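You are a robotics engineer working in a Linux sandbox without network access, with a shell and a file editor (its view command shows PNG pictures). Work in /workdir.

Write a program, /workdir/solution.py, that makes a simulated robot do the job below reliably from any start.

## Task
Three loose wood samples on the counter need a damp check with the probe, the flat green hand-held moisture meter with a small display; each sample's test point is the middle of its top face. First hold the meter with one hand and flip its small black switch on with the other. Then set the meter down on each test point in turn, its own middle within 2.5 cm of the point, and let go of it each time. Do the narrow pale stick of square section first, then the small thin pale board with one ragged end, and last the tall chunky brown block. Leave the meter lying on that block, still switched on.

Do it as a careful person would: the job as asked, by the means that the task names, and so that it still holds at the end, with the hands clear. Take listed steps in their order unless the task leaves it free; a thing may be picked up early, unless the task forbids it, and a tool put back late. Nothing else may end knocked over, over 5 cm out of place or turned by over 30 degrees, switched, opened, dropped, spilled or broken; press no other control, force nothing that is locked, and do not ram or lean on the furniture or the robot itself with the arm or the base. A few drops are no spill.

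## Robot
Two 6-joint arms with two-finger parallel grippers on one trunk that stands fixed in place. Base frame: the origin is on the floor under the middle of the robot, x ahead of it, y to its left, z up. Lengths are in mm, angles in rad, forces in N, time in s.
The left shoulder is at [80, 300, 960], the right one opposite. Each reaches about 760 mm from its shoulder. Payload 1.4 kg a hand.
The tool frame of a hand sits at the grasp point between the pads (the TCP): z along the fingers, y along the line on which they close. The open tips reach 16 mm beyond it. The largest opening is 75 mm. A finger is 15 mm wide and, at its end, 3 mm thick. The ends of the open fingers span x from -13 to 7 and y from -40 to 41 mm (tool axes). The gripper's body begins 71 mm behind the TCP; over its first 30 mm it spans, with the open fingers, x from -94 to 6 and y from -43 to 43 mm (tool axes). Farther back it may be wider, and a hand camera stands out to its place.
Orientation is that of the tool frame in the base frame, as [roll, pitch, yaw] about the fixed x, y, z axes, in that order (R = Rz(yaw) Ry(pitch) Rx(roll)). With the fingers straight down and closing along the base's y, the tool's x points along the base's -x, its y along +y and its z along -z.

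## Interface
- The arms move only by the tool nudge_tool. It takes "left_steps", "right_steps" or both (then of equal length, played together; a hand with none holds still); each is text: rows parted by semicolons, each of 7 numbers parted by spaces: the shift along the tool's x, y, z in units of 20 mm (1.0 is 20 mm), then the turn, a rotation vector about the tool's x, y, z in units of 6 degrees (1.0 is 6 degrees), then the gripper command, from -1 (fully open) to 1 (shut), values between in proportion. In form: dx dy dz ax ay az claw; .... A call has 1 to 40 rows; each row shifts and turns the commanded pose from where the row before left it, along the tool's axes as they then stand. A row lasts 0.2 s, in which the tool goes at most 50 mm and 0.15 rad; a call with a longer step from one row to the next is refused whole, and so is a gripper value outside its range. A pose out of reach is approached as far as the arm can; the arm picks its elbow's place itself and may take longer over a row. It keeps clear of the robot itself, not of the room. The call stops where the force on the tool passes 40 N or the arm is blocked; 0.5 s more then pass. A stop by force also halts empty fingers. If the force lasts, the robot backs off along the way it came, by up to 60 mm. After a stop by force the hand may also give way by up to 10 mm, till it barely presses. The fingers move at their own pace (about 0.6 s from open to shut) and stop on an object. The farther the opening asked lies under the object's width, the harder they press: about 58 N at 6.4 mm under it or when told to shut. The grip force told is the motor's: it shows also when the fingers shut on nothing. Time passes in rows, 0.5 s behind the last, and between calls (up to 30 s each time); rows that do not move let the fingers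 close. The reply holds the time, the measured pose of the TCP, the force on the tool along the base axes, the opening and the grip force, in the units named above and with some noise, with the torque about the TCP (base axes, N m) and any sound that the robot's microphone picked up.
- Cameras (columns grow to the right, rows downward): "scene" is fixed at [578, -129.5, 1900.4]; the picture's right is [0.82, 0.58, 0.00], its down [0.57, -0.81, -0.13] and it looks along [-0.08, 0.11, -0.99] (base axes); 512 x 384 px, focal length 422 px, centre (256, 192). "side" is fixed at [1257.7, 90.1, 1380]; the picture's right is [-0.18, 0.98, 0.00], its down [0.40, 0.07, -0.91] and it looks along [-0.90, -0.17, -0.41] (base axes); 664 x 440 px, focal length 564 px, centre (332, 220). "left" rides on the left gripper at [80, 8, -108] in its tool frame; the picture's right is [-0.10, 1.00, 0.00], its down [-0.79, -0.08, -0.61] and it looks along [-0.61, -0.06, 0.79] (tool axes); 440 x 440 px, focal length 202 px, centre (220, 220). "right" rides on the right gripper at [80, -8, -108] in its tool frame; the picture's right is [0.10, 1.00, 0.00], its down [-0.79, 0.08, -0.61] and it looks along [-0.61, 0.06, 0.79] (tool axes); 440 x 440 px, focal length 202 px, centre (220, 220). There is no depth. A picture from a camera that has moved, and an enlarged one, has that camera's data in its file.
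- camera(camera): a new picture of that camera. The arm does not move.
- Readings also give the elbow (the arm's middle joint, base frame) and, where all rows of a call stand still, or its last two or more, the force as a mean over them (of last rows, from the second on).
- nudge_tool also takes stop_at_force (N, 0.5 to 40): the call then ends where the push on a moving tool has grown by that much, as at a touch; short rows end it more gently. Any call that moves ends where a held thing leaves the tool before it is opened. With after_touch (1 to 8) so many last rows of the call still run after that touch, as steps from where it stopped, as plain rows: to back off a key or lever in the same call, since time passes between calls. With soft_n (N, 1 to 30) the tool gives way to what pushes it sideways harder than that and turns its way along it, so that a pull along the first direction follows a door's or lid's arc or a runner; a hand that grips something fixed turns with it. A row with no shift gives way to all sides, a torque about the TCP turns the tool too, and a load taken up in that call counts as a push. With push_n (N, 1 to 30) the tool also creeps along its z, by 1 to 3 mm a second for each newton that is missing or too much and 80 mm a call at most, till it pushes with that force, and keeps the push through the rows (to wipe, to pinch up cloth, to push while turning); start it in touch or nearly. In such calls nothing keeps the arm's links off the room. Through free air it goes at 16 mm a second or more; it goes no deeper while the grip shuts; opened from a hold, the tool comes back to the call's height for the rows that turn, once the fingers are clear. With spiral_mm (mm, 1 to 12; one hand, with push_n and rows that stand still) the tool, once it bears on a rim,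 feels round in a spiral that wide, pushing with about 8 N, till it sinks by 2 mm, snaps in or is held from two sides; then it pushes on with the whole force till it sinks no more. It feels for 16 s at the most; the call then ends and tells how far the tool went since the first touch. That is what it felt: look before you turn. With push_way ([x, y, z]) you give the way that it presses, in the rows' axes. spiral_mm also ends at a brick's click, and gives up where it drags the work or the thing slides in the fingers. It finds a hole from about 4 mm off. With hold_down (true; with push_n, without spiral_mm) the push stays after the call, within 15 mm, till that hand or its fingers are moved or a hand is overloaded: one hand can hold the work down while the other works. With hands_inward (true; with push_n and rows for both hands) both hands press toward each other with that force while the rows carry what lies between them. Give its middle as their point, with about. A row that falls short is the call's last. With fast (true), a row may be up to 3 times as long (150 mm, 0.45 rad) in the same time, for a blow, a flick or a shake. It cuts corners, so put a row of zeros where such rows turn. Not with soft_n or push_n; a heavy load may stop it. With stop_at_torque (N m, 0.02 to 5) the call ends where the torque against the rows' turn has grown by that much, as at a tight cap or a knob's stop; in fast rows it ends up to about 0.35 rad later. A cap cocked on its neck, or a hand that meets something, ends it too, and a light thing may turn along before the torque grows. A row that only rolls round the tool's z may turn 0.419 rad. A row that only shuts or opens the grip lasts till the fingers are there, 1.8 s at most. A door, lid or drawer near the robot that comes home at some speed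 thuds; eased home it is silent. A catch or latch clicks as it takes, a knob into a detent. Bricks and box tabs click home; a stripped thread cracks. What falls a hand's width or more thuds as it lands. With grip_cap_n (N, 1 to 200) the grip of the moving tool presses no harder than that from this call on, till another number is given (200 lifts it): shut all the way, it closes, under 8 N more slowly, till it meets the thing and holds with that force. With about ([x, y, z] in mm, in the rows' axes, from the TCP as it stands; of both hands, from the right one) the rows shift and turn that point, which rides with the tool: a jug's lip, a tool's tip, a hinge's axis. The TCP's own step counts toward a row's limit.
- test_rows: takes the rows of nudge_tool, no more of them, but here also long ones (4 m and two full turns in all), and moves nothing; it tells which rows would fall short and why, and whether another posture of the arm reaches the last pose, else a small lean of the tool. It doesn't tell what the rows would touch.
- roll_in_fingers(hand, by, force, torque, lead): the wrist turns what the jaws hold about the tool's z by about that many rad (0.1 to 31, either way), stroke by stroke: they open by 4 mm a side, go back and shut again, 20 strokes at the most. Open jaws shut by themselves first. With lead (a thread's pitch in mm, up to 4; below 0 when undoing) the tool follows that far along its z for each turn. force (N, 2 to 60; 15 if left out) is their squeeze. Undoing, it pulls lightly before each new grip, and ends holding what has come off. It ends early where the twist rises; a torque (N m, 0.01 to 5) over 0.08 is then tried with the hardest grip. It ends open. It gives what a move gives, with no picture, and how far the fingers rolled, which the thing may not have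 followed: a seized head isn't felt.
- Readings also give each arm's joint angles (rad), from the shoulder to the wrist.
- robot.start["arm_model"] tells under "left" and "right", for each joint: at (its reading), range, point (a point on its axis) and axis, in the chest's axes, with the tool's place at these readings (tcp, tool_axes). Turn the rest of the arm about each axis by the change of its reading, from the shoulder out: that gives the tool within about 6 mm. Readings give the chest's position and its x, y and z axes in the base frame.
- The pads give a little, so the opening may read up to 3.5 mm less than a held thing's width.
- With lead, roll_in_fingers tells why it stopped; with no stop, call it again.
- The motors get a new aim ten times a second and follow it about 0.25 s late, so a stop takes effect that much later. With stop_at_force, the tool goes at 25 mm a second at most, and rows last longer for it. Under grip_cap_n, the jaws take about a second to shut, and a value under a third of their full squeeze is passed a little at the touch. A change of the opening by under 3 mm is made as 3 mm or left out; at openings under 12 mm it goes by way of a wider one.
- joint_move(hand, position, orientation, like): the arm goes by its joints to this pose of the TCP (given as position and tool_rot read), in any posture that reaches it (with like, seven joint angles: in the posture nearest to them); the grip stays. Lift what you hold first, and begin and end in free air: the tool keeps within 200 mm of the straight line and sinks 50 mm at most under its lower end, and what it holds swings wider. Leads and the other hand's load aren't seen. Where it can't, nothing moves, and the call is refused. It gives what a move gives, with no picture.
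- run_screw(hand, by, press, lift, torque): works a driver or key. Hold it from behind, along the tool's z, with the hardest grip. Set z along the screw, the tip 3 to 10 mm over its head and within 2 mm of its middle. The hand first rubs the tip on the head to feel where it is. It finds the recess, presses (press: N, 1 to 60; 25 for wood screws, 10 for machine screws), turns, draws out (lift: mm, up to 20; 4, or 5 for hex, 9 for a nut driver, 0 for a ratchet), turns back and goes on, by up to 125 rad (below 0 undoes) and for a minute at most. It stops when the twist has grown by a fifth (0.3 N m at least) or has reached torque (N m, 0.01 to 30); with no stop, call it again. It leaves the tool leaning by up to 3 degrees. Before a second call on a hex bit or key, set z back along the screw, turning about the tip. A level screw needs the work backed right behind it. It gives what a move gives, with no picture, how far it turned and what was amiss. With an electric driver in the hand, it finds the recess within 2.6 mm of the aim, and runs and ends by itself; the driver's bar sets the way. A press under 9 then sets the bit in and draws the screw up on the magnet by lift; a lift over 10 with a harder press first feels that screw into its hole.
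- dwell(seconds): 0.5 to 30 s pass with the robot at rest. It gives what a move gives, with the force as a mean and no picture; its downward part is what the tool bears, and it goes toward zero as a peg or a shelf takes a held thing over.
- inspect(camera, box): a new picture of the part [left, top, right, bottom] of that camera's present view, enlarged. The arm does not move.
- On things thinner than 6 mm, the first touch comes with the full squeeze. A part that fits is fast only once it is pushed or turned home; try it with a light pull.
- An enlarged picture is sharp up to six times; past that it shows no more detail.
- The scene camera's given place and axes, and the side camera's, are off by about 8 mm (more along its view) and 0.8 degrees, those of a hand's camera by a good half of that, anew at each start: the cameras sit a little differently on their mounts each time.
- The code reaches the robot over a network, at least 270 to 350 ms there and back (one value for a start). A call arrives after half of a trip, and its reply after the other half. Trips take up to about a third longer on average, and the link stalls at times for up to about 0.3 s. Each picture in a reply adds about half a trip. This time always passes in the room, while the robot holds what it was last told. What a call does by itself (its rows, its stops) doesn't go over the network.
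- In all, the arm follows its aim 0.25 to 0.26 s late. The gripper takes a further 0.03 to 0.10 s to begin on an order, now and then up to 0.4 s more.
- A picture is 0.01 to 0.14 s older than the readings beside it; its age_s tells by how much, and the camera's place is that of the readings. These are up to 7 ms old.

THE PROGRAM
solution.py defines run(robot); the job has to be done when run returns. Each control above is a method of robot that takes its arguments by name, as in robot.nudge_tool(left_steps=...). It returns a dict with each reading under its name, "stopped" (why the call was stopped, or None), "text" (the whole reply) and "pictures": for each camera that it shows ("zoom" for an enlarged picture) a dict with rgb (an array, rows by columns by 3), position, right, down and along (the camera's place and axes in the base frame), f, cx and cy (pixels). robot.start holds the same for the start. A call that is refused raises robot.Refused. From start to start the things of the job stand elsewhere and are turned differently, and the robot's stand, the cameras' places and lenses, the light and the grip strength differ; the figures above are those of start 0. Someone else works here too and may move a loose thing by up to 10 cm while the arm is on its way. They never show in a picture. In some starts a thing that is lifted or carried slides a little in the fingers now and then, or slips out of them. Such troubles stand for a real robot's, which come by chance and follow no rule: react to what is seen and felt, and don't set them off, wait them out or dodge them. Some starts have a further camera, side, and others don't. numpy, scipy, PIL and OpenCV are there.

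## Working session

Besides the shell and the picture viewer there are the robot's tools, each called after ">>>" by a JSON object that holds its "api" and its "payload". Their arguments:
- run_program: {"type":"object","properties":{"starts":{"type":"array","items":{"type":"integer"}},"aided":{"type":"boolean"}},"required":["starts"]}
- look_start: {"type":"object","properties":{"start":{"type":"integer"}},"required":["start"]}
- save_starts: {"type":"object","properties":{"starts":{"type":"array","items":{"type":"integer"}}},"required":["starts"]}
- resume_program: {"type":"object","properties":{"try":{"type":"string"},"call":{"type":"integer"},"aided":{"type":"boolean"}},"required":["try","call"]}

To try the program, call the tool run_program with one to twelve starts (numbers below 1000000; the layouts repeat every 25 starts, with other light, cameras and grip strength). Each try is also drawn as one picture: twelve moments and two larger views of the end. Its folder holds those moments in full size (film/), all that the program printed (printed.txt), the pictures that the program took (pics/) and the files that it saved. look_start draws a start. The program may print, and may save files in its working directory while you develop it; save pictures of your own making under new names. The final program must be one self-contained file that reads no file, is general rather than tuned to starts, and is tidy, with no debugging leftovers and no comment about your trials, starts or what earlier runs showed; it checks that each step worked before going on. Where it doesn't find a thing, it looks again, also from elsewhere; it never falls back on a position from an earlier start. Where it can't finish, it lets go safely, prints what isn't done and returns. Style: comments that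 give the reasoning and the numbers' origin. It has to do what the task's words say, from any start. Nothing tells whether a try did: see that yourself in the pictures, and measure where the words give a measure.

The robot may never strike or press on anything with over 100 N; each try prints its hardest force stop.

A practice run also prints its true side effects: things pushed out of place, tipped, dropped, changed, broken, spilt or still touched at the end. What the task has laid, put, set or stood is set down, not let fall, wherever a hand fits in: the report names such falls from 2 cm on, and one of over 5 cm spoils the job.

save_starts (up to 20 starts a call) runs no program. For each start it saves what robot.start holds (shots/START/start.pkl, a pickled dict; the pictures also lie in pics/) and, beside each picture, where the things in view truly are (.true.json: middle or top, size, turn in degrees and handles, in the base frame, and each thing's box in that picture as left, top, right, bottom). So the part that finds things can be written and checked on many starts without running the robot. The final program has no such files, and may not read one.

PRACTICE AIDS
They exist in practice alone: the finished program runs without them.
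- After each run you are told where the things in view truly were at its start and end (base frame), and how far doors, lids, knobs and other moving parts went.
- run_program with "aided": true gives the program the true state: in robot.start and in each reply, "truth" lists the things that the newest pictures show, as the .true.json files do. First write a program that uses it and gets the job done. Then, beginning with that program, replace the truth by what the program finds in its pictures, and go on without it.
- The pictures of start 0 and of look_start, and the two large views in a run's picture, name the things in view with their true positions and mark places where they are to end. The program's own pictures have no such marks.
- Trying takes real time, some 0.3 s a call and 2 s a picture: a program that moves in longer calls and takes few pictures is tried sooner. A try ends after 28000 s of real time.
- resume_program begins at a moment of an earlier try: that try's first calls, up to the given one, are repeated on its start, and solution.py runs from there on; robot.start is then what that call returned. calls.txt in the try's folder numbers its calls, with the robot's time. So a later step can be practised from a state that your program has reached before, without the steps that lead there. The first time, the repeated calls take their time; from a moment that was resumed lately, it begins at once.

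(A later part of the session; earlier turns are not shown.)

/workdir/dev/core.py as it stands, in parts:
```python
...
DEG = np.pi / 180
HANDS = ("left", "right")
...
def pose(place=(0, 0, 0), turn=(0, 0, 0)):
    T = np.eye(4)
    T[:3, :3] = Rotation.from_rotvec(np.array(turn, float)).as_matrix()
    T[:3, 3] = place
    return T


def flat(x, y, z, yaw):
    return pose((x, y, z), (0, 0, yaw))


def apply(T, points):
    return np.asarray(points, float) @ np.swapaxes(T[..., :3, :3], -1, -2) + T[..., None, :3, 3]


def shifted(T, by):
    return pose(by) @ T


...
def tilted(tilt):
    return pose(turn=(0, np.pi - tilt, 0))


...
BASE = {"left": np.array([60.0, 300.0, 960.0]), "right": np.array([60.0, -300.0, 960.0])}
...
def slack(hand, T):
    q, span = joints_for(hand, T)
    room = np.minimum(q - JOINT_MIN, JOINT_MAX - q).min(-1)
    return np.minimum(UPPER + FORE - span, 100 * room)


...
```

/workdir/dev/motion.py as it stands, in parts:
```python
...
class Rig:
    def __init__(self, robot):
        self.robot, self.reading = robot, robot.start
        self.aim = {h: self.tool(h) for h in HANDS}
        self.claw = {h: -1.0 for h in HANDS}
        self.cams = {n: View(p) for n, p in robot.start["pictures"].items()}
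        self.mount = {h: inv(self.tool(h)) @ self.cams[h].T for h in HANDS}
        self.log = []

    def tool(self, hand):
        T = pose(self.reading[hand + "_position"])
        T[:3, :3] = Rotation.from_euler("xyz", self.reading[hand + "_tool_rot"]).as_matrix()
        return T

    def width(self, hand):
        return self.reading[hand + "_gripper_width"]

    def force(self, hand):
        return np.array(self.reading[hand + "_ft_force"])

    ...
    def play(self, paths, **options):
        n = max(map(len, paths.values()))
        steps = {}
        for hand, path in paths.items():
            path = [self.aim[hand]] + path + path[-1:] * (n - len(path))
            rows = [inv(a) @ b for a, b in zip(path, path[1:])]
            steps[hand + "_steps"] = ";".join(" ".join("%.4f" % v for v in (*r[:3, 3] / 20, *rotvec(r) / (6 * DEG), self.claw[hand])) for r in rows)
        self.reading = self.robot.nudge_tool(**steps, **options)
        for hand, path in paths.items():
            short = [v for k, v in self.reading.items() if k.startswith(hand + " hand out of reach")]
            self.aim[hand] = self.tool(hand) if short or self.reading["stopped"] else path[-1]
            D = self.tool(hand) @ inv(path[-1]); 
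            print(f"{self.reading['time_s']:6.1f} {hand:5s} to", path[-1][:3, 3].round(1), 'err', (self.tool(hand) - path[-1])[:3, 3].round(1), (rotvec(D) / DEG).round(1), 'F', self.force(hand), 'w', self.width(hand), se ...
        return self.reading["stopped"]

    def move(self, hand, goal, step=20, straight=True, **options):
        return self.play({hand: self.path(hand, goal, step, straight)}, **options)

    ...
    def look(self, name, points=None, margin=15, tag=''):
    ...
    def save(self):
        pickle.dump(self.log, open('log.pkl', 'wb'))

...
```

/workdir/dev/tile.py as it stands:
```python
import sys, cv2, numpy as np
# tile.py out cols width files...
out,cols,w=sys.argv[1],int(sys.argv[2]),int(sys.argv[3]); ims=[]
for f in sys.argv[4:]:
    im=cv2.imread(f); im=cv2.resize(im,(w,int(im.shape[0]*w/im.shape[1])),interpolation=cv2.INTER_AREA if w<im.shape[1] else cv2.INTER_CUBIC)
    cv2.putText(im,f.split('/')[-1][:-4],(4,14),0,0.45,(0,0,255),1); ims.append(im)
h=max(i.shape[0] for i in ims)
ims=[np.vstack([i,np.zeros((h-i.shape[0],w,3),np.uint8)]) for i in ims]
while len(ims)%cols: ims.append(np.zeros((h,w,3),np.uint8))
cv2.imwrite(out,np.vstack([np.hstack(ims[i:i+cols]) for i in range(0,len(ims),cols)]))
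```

>>> {"api": "run_program", "payload": {"starts": [2], "aided": true}}

```text
start 2: the program ran to its end; ended at 69 s after 68 calls; force stops 0; side effects: moisture meter is still touched; picture: runs/005_start2/film.png
truly, at the start (base frame, mm): moisture meter middle [562.0, 95.0, 912.0], turned -90.0 degrees; meter switch middle [517.0, 95.0, 929.0], turned to -0.0 degrees (shut 0.0, open 50.0); pale offcut middle [540.0, 285.0, 919.0], turned 152.0 degrees; rough trim block middle [499.0, -55.0, 909.0], turned -38.0 degrees; oak block middle [538.0, -193.0, 940.0], turned -17.0 degrees; middle bar drawer middle [623.0, -274.0, 760.0], slid to 0.0 (shut 0.0, open 360.0); left bar drawer middle [623.0, 230.0, 760.0], slid to 0.0 (shut 0.0, open 360.0); staple gun middle [707.0, -223.0, 912.0], turned -90.0 degrees; pen switch middle [680.0, 123.0, 924.0], turned to -0.0 degrees (shut 0.0, open 50.0); voltage pen middle [681.0, 68.0, 910.0], turned -90.0 degrees
truly, at the end (base frame, mm): moisture meter middle [506.0, 41.0, 1000.0], turned -120.0 degrees; meter switch middle [469.0, 63.0, 1019.0], turned to -0.0 degrees (shut 0.0, open 50.0); pale offcut middle [540.0, 285.0, 919.0], turned 152.0 degrees; rough trim block middle [499.0, -55.0, 909.0], turned -38.0 degrees; oak block middle [538.0, -193.0, 940.0], turned -17.0 degrees; voltage pen middle [681.0, 68.0, 910.0], turned -90.0 degrees; pen switch middle [680.0, 123.0, 924.0], turned to -0.0 degrees (shut 0.0, open 50.0); nine volt battery middle [690.0, -57.0, 908.0], turned -90.0 degrees; battery flap middle [745.0, 50.0, 935.0], turned to -0.0 degrees (shut 0.0, open 110.0); smoke detector middle [780.0, 50.0, 916.0], turned -90.0 degrees; detector test button middle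 [802.0, 50.0, 936.0], slid to -0.0 (shut 0.0, open 3.0); staple gun middle [707.0, -223.0, 912.0], turned -90.0 degrees; pack release button middle [779.0, 265.0, 911.0], turned to -0.0 degrees (shut 0.0, open 18.0); staple lever middle [771.0, -228.0, 912.0], turned to -0.0 degrees (shut 0.0, open 18.0); battery pack middle [835.0, 265.0, 928.0], turned -90.0 degrees; middle bar drawer middle [623.0, -274.0, 760.0], slid to 0.0 (shut 0.0, open 360.0)
truly, parts that move: meter switch turns from 0 (shut) to 50 (open) degrees: -0 at the start, -0 to -0 on the way, -0 at the end; middle bar drawer slides from 0 (shut) to 360 (open) mm: 0 at the start, 0 to 0 on the way, 0 at the end; left bar drawer slides from 0 (shut) to 360 (open) mm: 0 at the start, 0 to 0 on the way, 0 at the end; pen switch turns from 0 (shut) to 50 (open) degrees: -0 at the start, -0 to -0 on the way, -0 at the end; battery flap turns from 0 (shut) to 110 (open) degrees: -0 at the start, -0 to -0 on the way, -0 at the end; detector test button slides from 0 (shut) to 3 (open) mm: -0 at the start, -0 to -0 on the way, -0 at the end; pack release button turns from 0 (shut) to 18 (open) degrees: -0 at the start, -0 to -0 on the way, -0 at the end; staple lever turns from 0 (shut) to 18 (open) degrees: -0 at the start, -0 to -0 on the way, -0 at the end
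0.7] w 0.0 38.0   
        left over [ 0.4  0.1 -0.9]
    flipat good 0.45 change [ 1.5 -1.6 -2.2] [ 0.7 -0.1 -0.3]
      vs truth [  3.7 -11.1  22.7] [1.2 0.9 0.5]
     tilt 3 switch -0.0
  48.0 right to [ 448.2   53.6 1041.7] err [-2.1  0.9  4. ] [ 0.1 -0.5  0.1] F [-2.1 -1.3  0.2] w 0.0 37.3   
   left [ 519.5   30.5 1006.9] [ 1.8 -1.4 -0.9]
   switch -0.0
  49.5 right to [ 450.8   52.1 1041.7] err [-2.1 -0.2  2. ] [-0.  -0.3 -0.1] F [-2.8 -1.2 -0.2] w 0.0 37.8   
   left [ 519.5   30.5 1007. ] [ 1.9  0.  -1.8]
   switch -0.0
  51.0 right to [ 453.4   50.7 1041.6] err [-2.8 -1.   1.2] [-0.  -0.1 -0.2] F [-4.5 -1.  -0.8] w 0.0 37.5   
   left [ 519.5   30.4 1007. ] [ 2.2 -0.9 -0.8]
   switch -0.0
  52.5 right to [ 456.    49.2 1041.5] err [-2.5 -1.   0.7] [ 0.   0.  -0.2] F [-4.1 -3.  -0.5] w 0.0 37.7   
   left [ 519.4   30.4 1007.1] [ 2.3  0.1 -2. ]
   switch -0.0
  54.0 right to [ 458.6   47.7 1041.5] err [-2.3 -0.2  0.3] [ 0.2  0.  -0.1] F [-5.6 -2.6 -1.4] w 0.0 38.2   
   left [ 519.4   30.4 1007.1] [ 2.  -0.3 -1. ]
   switch -0.0
  55.5 right to [ 461.3   46.2 1041.4] err [-2.5 -0.2  0.5] [ 0.2  0.  -0.2] F [-4.6 -3.1 -0.9] w 0.0 37.9   
   left [ 519.4   30.4 1007.2] [ 1.7 -0.9 -1.1]
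   switch -0.0
  57.0 right to [ 463.9   44.8 1041.3] err [-3.  -0.7  0.7] [ 0.2 -0.1 -0.2] F [-3.9 -0.9 -1.8] w 0.0 37.6   
   left [ 519.4   30.3 1007.2] [ 2.9 -1.2 -0.9]
   switch -0.0
  58.8 right to [ 466.5   43.3 1041.3] err [-3.1 -0.4  2.2] [ 0.3 -0.1 -0.2] F [-4.1 -2.  -1.2] w 0.0 37.4   
   left [ 519.3   30.3 1007.3] [ 1.2 -1.8 -1.2]
   switch -0.0
  60.5 right to [ 469.1   41.8 1041.2] err [-4.6  1.1  2.3] [ 0.5 -0.1  0.2] F [-4.3 -2.4 -0.8] w 0.0 37.7   
   left [ 519.5   30.3 1007.6] [ 1.9 -1.1 -1.1]
   switch -0.0
  62.2 right to [ 471.7   40.3 1041.1] err [-6.7  2.8  2.3] [ 0.5 -0.   0.8] F [-6.3 -2.3 -0.2] w 0.0 37.4   
   left [ 519.6   30.3 1007.7] [ 2.8 -1.2 -0.7]
   switch -0.0
  63.9 right to [ 474.3   38.9 1041.1] err [-8.5  4.6  2.3] [0.5 0.1 1.2] F [-5.  -1.7 -0.7] w 0.0 37.7   
   left [ 520.4   30.3 1007.9] [ 2.8 -1.  -1.3]
   switch -0.0
  65.4 right to [ 476.9   37.4 1041. ] err [-10.    5.9   2.6] [0.6 0.2 1.5] F [-5.3 -1.9  0.2] w 0.0 37.7   
   left [ 521.5   29.9 1008.8] [ 2.1 -0.1 -1.5]
   switch -0.0
  67.2 right to [ 445.5    1.2 1068.3] err [0.6 3.6 0.4] [0.4 0.  0.3] F [5.2 4.1 0.7] w 0.0 37.6   
    after good 0.34 change [ 2.7 -3.2  3.3] [ 2.8 -1.2 -0.3]
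      vs truth [  4.2 -14.5  23.9] [ 3.9 -0.3  0.2]
     tilt 3 switch -0.0
```

```bash
cd /workdir; head -75 runs/005_start2/printed.txt | cut -c1-200; python3 dev/tile.py dev/t.png 4 440 runs/005_start2/d_*.png; ls runs/005_start2/pics/*.png | tr '\n' ' '; python3 dev/tile.py dev/t2.png 5 360 $(ls runs/005_start2/pics/*.png | tail -19) $(ls runs/005_start2/pics/*.png | sed -n 5p)
```

```text
   1.7 left  to [306.4 299.  984.6] err [-1.1 -0.2 -3.9] [ 0.   0.9 -0.1] F [-0.9  0.6 -3.2] w 75.0 0.1   
   1.7 right to [ 306.3 -300.2  984.5] err [-1.2  0.1 -4.5] [-0.   0.9  0. ] F [-1.  -0.5 -3.1] w 75.0 0.2   
   3.6 left  to [ 316.4  310.  1040. ] err [-0.3 -0.9 -0.6] [0.  0.6 0.1] F [ 3.  -0.3  2.9] w 75.0 0.0   
   3.6 right to [ 316.3 -310.  1040. ] err [-0.5  1.1 -0.3] [0.  0.6 0. ] F [3.9 2.1 4.1] w 75.0 0.1   
   6.9 left  to [ 300.  330. 1100.] err [-0.4  0.   1.2] [-0.1  0.3  0.2] F [ 0.9 -2.1  1.8] w 75.0 0.1   
   6.9 right to [ 300. -330. 1100.] err [-1.4  0.4  1.1] [ 0.1  0.2 -0.2] F [1.6 2.1 4.4] w 75.0 0.0   
  11.0 left  to [ 542.   95. 1007.] err [-3.3  3.4  1.1] [ 0.1  0.1 -0.5] F [-5.8  3.6 -1.5] w 75.0 0.2   
    far good 0.91 change [-2.4 -1.8  0.2] [-0.5 -2.7  1.1]
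      vs truth [-2.4 -1.8  0.2] [-0.5 -2.7  1.1]
     tilt 0 switch -0.0
  12.9 left  to [563.7  93.7 958.1] err [-1.3 -1.9  7.4] [-0.3 -0.3 -0.6] F [-2.   0.2  0.9] w 75.0 0.0   
  14.1 left  to [565.   95.7 950.8] err [-1.  -3.   7.5] [-0.7 -0.5 -0.7] F [ 0.2 -0.3  1.9] w 75.0 0.0   
  15.1 left  to [564.7  96.7 950.6] err [-0.7 -3.2  8. ] [-0.8 -0.7 -0.7] F [ 4.2 -1.5  2.5] w 75.0 0.1   
        left over [ 0.3 -0.2  0.5]
    near good 0.83 change [-1.   1.3  0.9] [0.9 0.6 0.3]
      vs truth [-3.5 -0.6  1. ] [ 0.4 -2.1  1.5]
     tilt 0 switch -0.0
  17.5 left  to [578.   98.7 910.6] err [-1.5 -2.8 10.2] [-0.9 -0.9 -0.3] F [-4.8  1.4  0.8] w 75.0 0.0   
  18.5 left  to [579.3  97.7 908.5] err [-2.5 -1.9 12.1] [-0.8 -1.   0. ] F [-11.4   5.3   1.1] w 74.9 0.1   
  19.5 left  to [580.3  96.7 906.7] err [-3.  -1.4 14. ] [-0.4 -0.8 -0. ] F [-11.2   5.5   1.3] w 74.9 0.0   
  20.5 left  to [580.9  96.3 904.7] err [-3.5 -0.9 16.1] [-0.1 -0.6 -0.1] F [-6.9  1.8  2.8] w 74.9 0.2   
        left over [-0.4  0.6  2.1]
    at good 0.67 change [-2.4 -1.2 -0.5] [-0.7  0.9 -0. ]
      vs truth [-5.9 -1.8  0.5] [-0.3 -1.2  1.4]
     tilt 0 switch -0.0
  23.4 left  to [580.9  96.3 904.7] err [-1.5 -3.5 15.6] [-0.8 -1.  -0.4] F [-2.1 -0.1  4.5] w 52.9 55.9   
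    shut good 0.61 change [-0.3 -0.5 -0.1] [ 0.3  0.1 -0.5]
      vs truth [-6.2 -1.4  0.4] [ 0.  -1.1  0.9]
     tilt 0 switch -0.0
  25.6 left  to [560.9  96.3 974.7] err [ -2.8   3.5 -17.1] [ 0.6  2.1 -0.3] F [-5.4  3.1 -5.7] w 52.9 56.0   
    lifted good 0.68 change [-0.2 -0.1  0.3] [ 0.3 -0.3 -0.3]
      vs truth [-7.7 -3.   2.3] [1.8 1.7 0.7]
     tilt 3 switch -0.0
  28.4 left  to [ 521.1   28.  1019. ] err [ -1.2   3.3 -13.6] [0.9 1.9 0.4] F [-5.5  3.7 -5.9] w 52.9 56.2   
    offered good 0.62 change [ 1.8 -0.6  0. ] [-1.9 -0.6 -0.7]
      vs truth [-3.5 -3.1  2.3] [-2.   1.5 -0.2]
     tilt 3 switch -0.0
  35.1 right to [ 413.3   19.7 1056.7] err [ 1.4 -2.9  4.2] [ 0.2 -0.2 -0.5] F [-3.2 -3.2  0.1] w 0.0 37.6   
    flipfar good 0.33 change [ 2.3 -0.9 19.2] [-0.1 -1.   0.3]
      vs truth [-0.7 -3.4 20.4] [-2.2  0.6  0.1]
     tilt 3 switch -0.0
  37.9 right to [ 432.7   55.7 1057.1] err [-1.5 -2.9 -1.3] [ 0.2  0.2 -0.1] F [-3.2 -3.5 -1.1] w 0.0 37.6   
  39.1 right to [ 435.8   55.5 1062.7] err [-2.1 -1.2  0.5] [0.4 0.2 0.1] F [-2.3 -2.5 -1.7] w 0.0 37.5   
  40.2 right to [ 436.5   53.7 1061. ] err [-1.2 -0.7  2. ] [ 0.4 -0.  -0.1] F [-2.1 -1.7  0. ] w 0.0 37.0   
  41.2 right to [ 435.6   53.3 1059.5] err [-0.1 -0.6  3.5] [ 0.4 -0.2 -0.3] F [-1.6 -2.1 -0.6] w 0.0 37.8   
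        left over [1.1 0.1 1.5]
    flipnear good 0.42 change [ 3.4 -7.3  4.2] [2.7 0.3 0.7]
      vs truth [ 2.3 -9.6 24.9] [0.5 0.9 0.9]
     tilt 3 switch -0.0
  42.9 right to [ 444.    56.5 1043.7] err [-1.7  0.5  6.5] [ 0.3 -0.6 -0. ] F [1.1 1.6 2.1] w 0.0 37.7   
  43.9 right to [ 445.6   55.5 1040.7] err [-1.6  1.   5.5] [ 0.3 -0.6  0.2] F [-1.1 -0.3  1.3] w 0.0 37.9   
  45.0 right to [ 445.6   55.1 1041.8] err [-1.3  1.   4.6] [ 0.  -0.6  0.2] F [-1.5 -1.2  0.7] w 0.0 38.0   
        left over [ 0.4  0.1 -0.9]
    flipat good 0.45 change [ 1.5 -1.6 -2.2] [ 0.7 -0.1 -0.3]
      vs truth [  3.7 -11.1  22.7] [1.2 0.9 0.5]
     tilt 3 switch -0.0
  48.0 right to [ 448.2   53.6 1041.7] err [-2.1  0.9  4. ] [ 0.1 -0.5  0.1] F [-2.1 -1.3  0.2] w 0.0 37.3   
   left [ 519.5   30.5 1006.9] [ 1.8 -1.4 -0.9]
   switch -0.0
  49.5 right to [ 450.8   52.1 1041.7] err [-2.1 -0.2  2. ] [-0.  -0.3 -0.1] F [-2.8 -1.2 -0.2] w 0.0 37.8   
   left [ 519.5   30.5 1007. ] [ 1.9  0.  -1.8]
   switch -0.0
  51.0 right to [ 453.4   50.7 1041.6] err [-2.8 -1.   1.2] [-0.  -0.1 -0.2] F [-4.5 -1.  -0.8] w 0.0 37.5   
   left [ 519.5   30.4 1007. ] [ 2.2 -0.9 -0.8]
   switch -0.0
  52.5 right to [ 456.    49.2 1041.5] err [-2.5 -1.   0.7] [ 0.   0.  -0.2] F [-4.1 -3.  -0.5] w 0.0 37.7   
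   left [ 519.4   30.4 1007.1] [ 2.3  0.1 -2. ]
   switch -0.0
  54.0 right to [ 458.6   47.7 1041.5] err [-2.3 -0.2  0.3] [ 0.2  0.  -0.1] F [-5.6 -2.6 -1.4] w 0.0 38.2   
   left [ 519.4   30.4 1007.1] [ 2.  -0.3 -1. ]
   switch -0.0
  55.5 right to [ 461.3   46.2 1041.4] err [-2.5 -0.2  0.5] [ 0.2  0.  -0.2] F [-4.6 -3.1 -0.9] w 0.0 37.9   
   left [ 519.4   30.4 1007.2] [ 1.7 -0.9 -1.1]
   switch -0.0
  57.0 right to [ 463.9   44.8 1041.3] err [-3.  -0.7  0.7] [ 0.2 -0.1 -0.2] F [-3.9 -0.9 -1.8] w 0.0 37.6   
runs/005_start2/pics/000_left.png runs/005_start2/pics/000_right.png runs/005_start2/pics/000_scene.png runs/005_start2/pics/000_side.png runs/005_start2/pics/003_zoom.png runs/005_start2/pics/004_zoom.png runs/005_start2/pics/007_scene.png runs/005_start2/pics/009_zoom.png runs/005_start2/pics/014_zoom.png runs/005_start2/pics/020_zoom.png runs/005_start2/pics/021_left.png runs/005_start2/pics/023_zoom.png runs/005_start2/pics/026_zoom.png runs/005_start2/pics/028_zoom.png runs/005_start2/pics/029_zoom.png runs/005_start2/pics/033_right.png runs/005_start2/pics/034_zoom.png runs/005_start2/pics/040_zoom.png runs/005_start2/pics/044_zoom.png runs/005_start2/pics/046_zoom.png runs/005_start2/pics/047_zoom.png runs/005_start2/pics/048_zoom.png runs/005_start2/pics/050_zoom.png runs/005_start2/pics/052_zoom.png runs/005_start2/pics/055_zoom.png runs/005_start2/pics/057_zoom.png runs/005_start2/pics/059_zoom.png runs/005_start2/pics/061_zoom.png runs/005_start2/pics/064_zoom.png runs/005_start2/pics/066_zoom.png runs/005_start2/pics/068_zoom.png runs/005_start2/pics/071_zoom.png runs/005_start2/pics/073_zoom.png runs/005_start2/pics/075_zoom.png runs/005_start2/pics/078_zoom.png runs/005_start2/pics/079_zoom.png runs/005_start2/pics/080_zoom.png 
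```

View /workdir/dev/t.png

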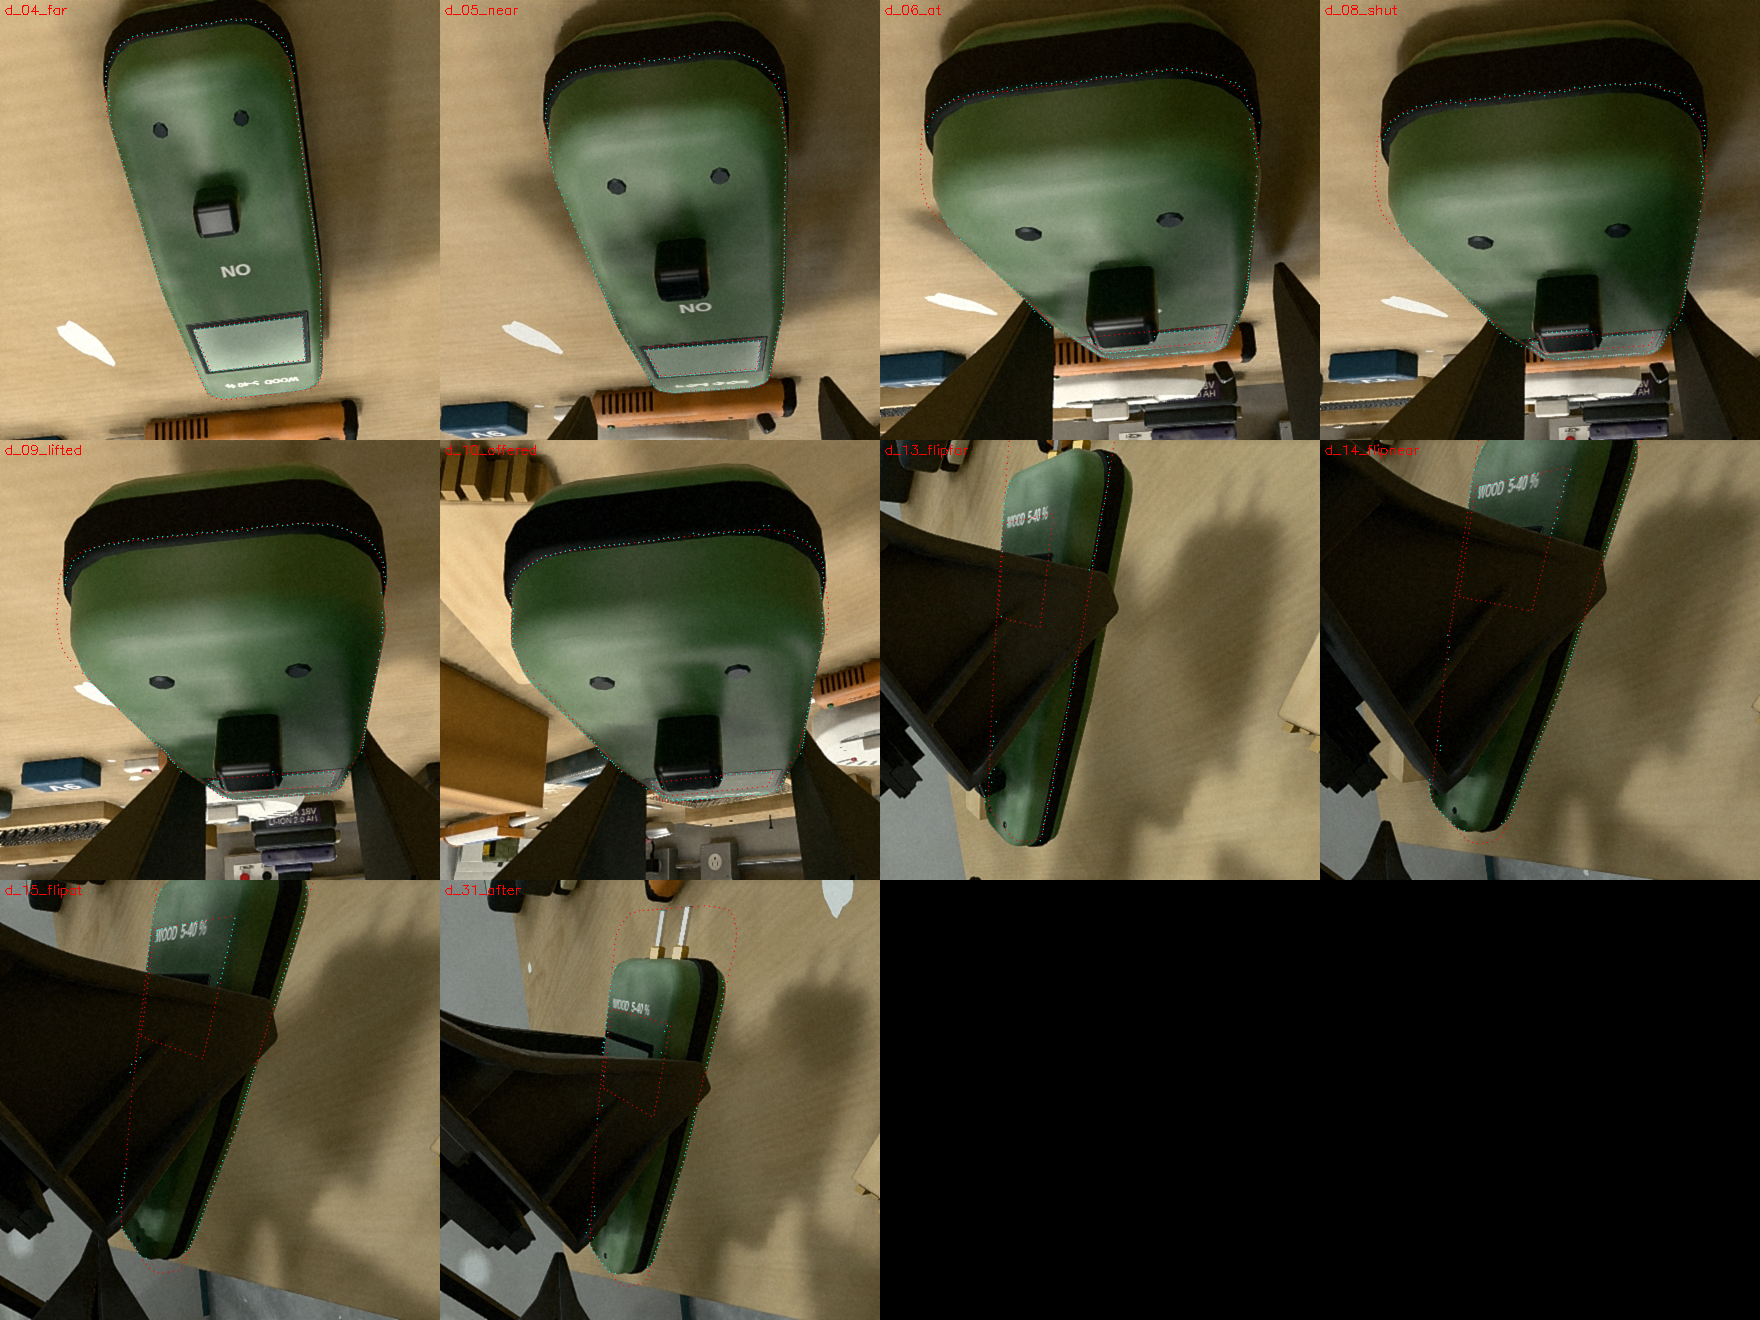

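View /workdir/dev/t2.png

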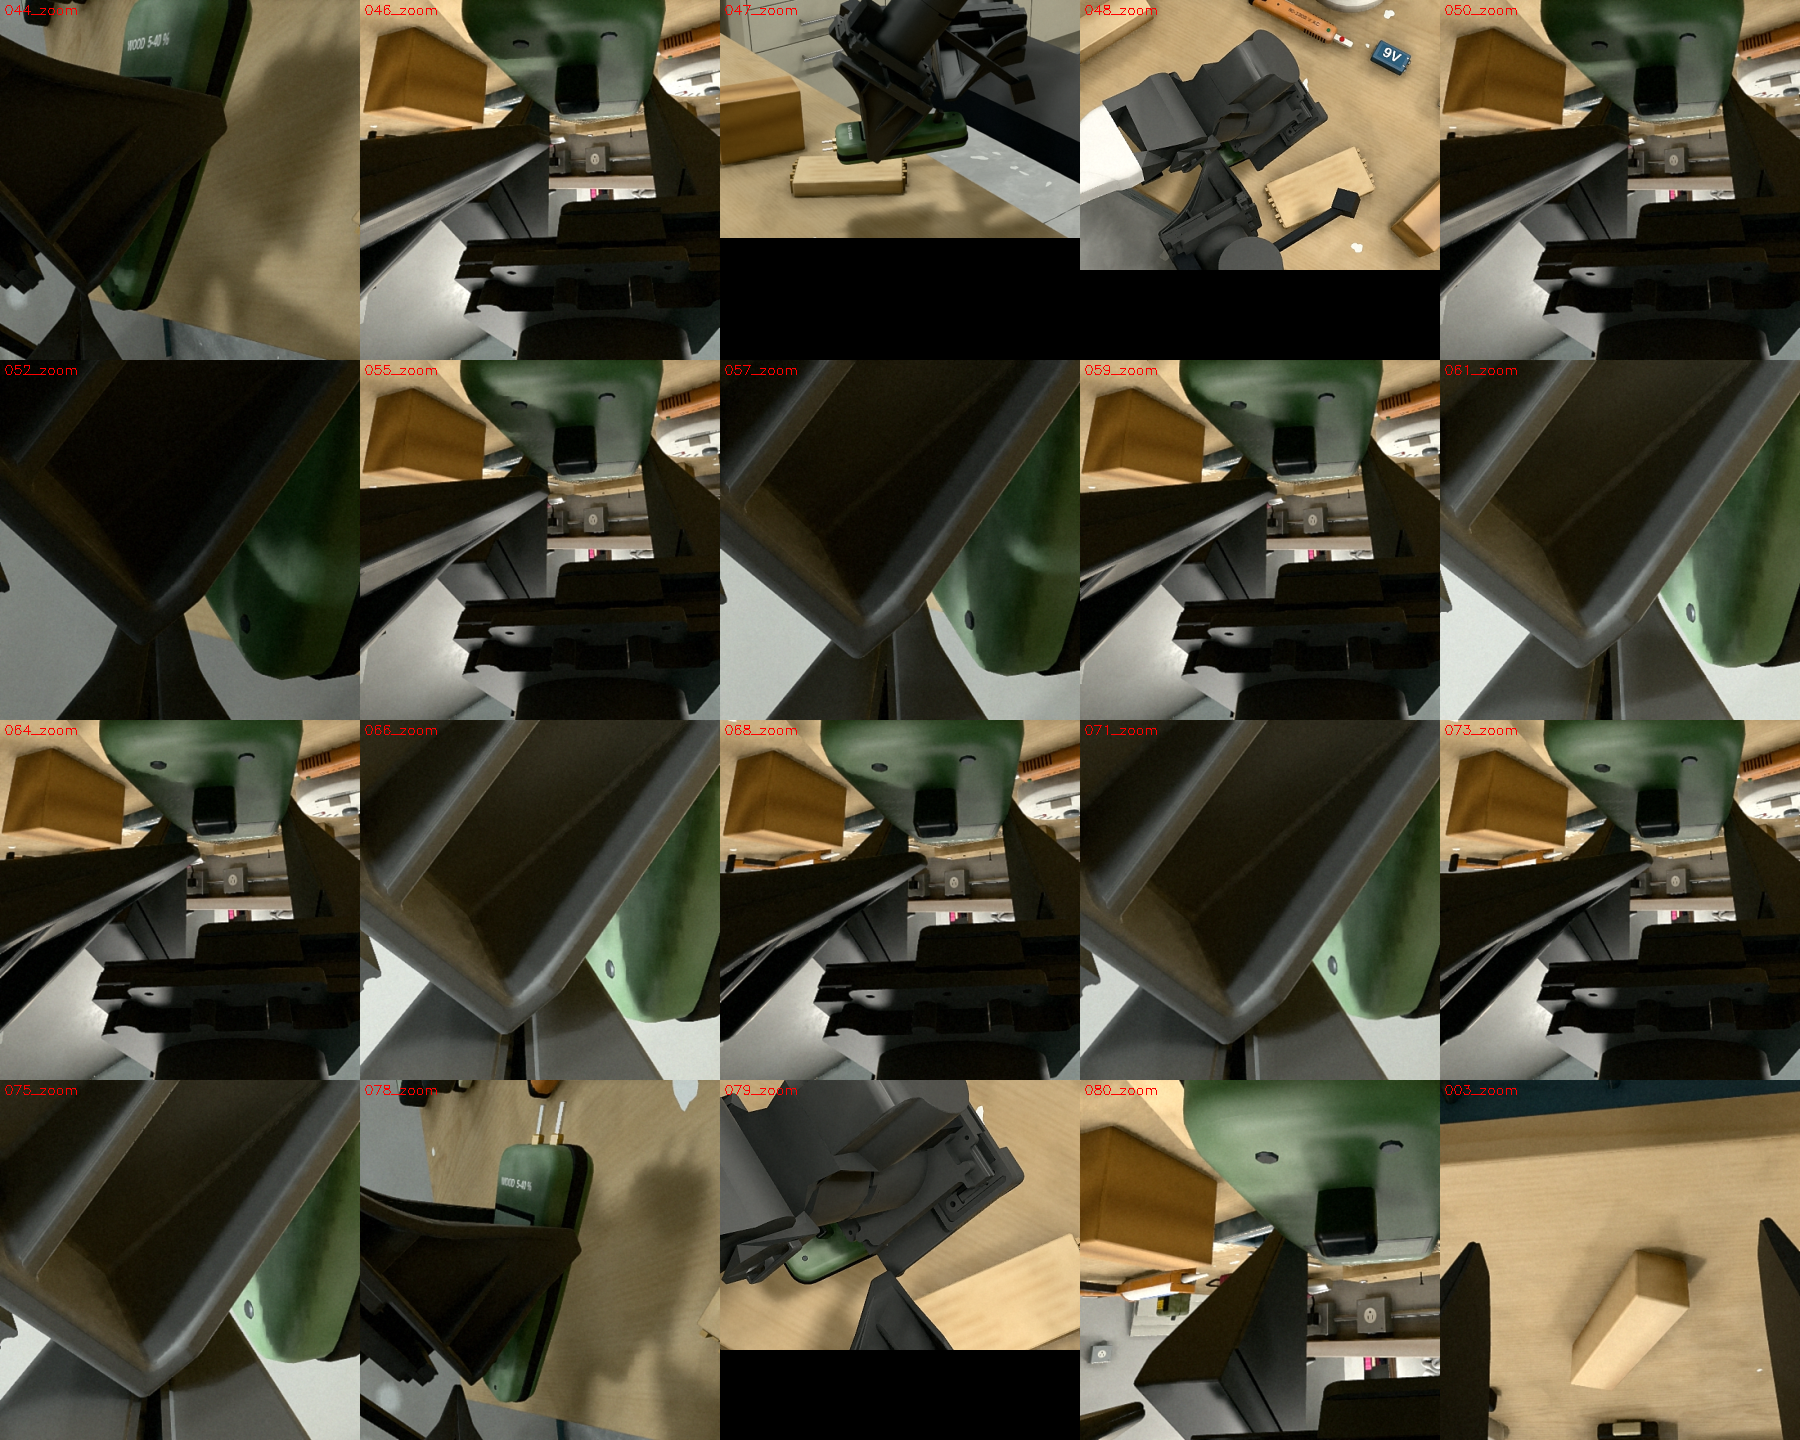

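```bash
cd /workdir; python3 - <<'E'
s=open('dev/motion.py').read()
s=s.replace("""        self.reading = self.robot.nudge_tool(**steps, **options)
""","""        before = {h: self.tool(h) for h in paths}
        self.reading = self.robot.nudge_tool(**steps, **options)
        for h, path in paths.items():
            self.moves.append(dict(hand=h, aim0=self.aim[h], path=path, tool0=before[h], tool=self.tool(h), q=self.reading[h + '_joint angles'], F=self.force(h), w=self.width(h), t=self.reading['time_s'], stop=self.reading['stopped']))
""").replace("self.log = []","self.log = []; self.moves = []").replace("pickle.dump(self.log, open('log.pkl', 'wb'))","pickle.dump(self.log, open('log.pkl', 'wb')); pickle.dump(self.moves, open('moves.pkl', 'wb'))")
open('dev/motion.py','w').write(s)
E
cat > dev/e3.py <<'E'

def run(robot):
    g = Rig(robot)
    try: work(g)
    finally: g.save()
def corners(t):
    s = np.array(t['size']) / 2
    return apply(flat(*t['centre'], t['yaw'] * DEG), [(a * s[0], b * s[1], c * s[2]) for a in (-1, 1) for b in (-1, 1) for c in (-1, 1)])
def work(g):
    g.play({h: g.path(h, shifted(g.aim[h], (0, 0, 100)), 20, True) for h in HANDS})
    g.play({h: g.path(h, pose((g.aim[h][0,3]+10, s * 310, 1040)) @ tilted(20 * DEG), 20, False) for h, s in zip(HANDS, (1, -1))})
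    for h in HANDS: g.look(h, apply(g.tool(h), [(0, -40, 16), (0, 40, 16)]), 12, 'tips')
    park = {h: pose((290, s * 360, 1100), (0, 0, s * 0.2)) @ tilted(55 * DEG) for h, s in zip(HANDS, (1, -1))}
    g.play({h: g.path(h, park[h], 25, False) for h in HANDS})
    g.look('scene', tag='scene')
    T = dict(g.tr)
    names = ('moisture meter', 'pale offcut', 'rough trim block', 'oak block')
    for n in names: g.look('scene', corners(T[n]), 40, 'scene ' + n)
    rng = np.random.default_rng(int(T[names[0]]['centre'][0]))
    for n, h in zip(names, ('left', 'left', 'right', 'right')):
        t = T[n]; c = np.array(t['centre']); c[2] = t['foot_top_z'][1]
        yaw = 0 if n == names[0] else np.arctan2(*(c - BASE[h])[1::-1]) + rng.uniform(-.3, .3)
        for tilt in range(int(rng.uniform(25, 45)), 70, 3):
            P = flat(*c, yaw) @ pose((-35, 0, 75 if n != names[0] else 55)) @ tilted(tilt * DEG)
            if slack(h, P) > 15: break
        g.move(h, shifted(P, (-40, 0, 70)) if slack(h, shifted(P, (-40, 0, 70))) > 5 else shifted(P, (-90, 0, 70)), 25, False)
        g.move(h, P)
        g.look(h, corners(t), 20, 'hand ' + n)
        if n == names[0]:
            for i in range(10):
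                d = rng.normal(0, 5, 3) + (P[:3, 3] - g.aim[h][:3, 3]) * 0.5
                g.move(h, shifted(g.aim[h], d), 5)
        if n in names[1::2]: 
            g.move(h, shifted(g.aim[h], (-70, 0, 50))); g.move(h, park[h], 25, False)
        else: g.move(h, shifted(g.aim[h], (-70, 0, 70)))
    g.look('scene', tag='scene2')
E
cat dev/core.py dev/motion.py dev/e3.py > solution.py
```

```text
(no output)
```

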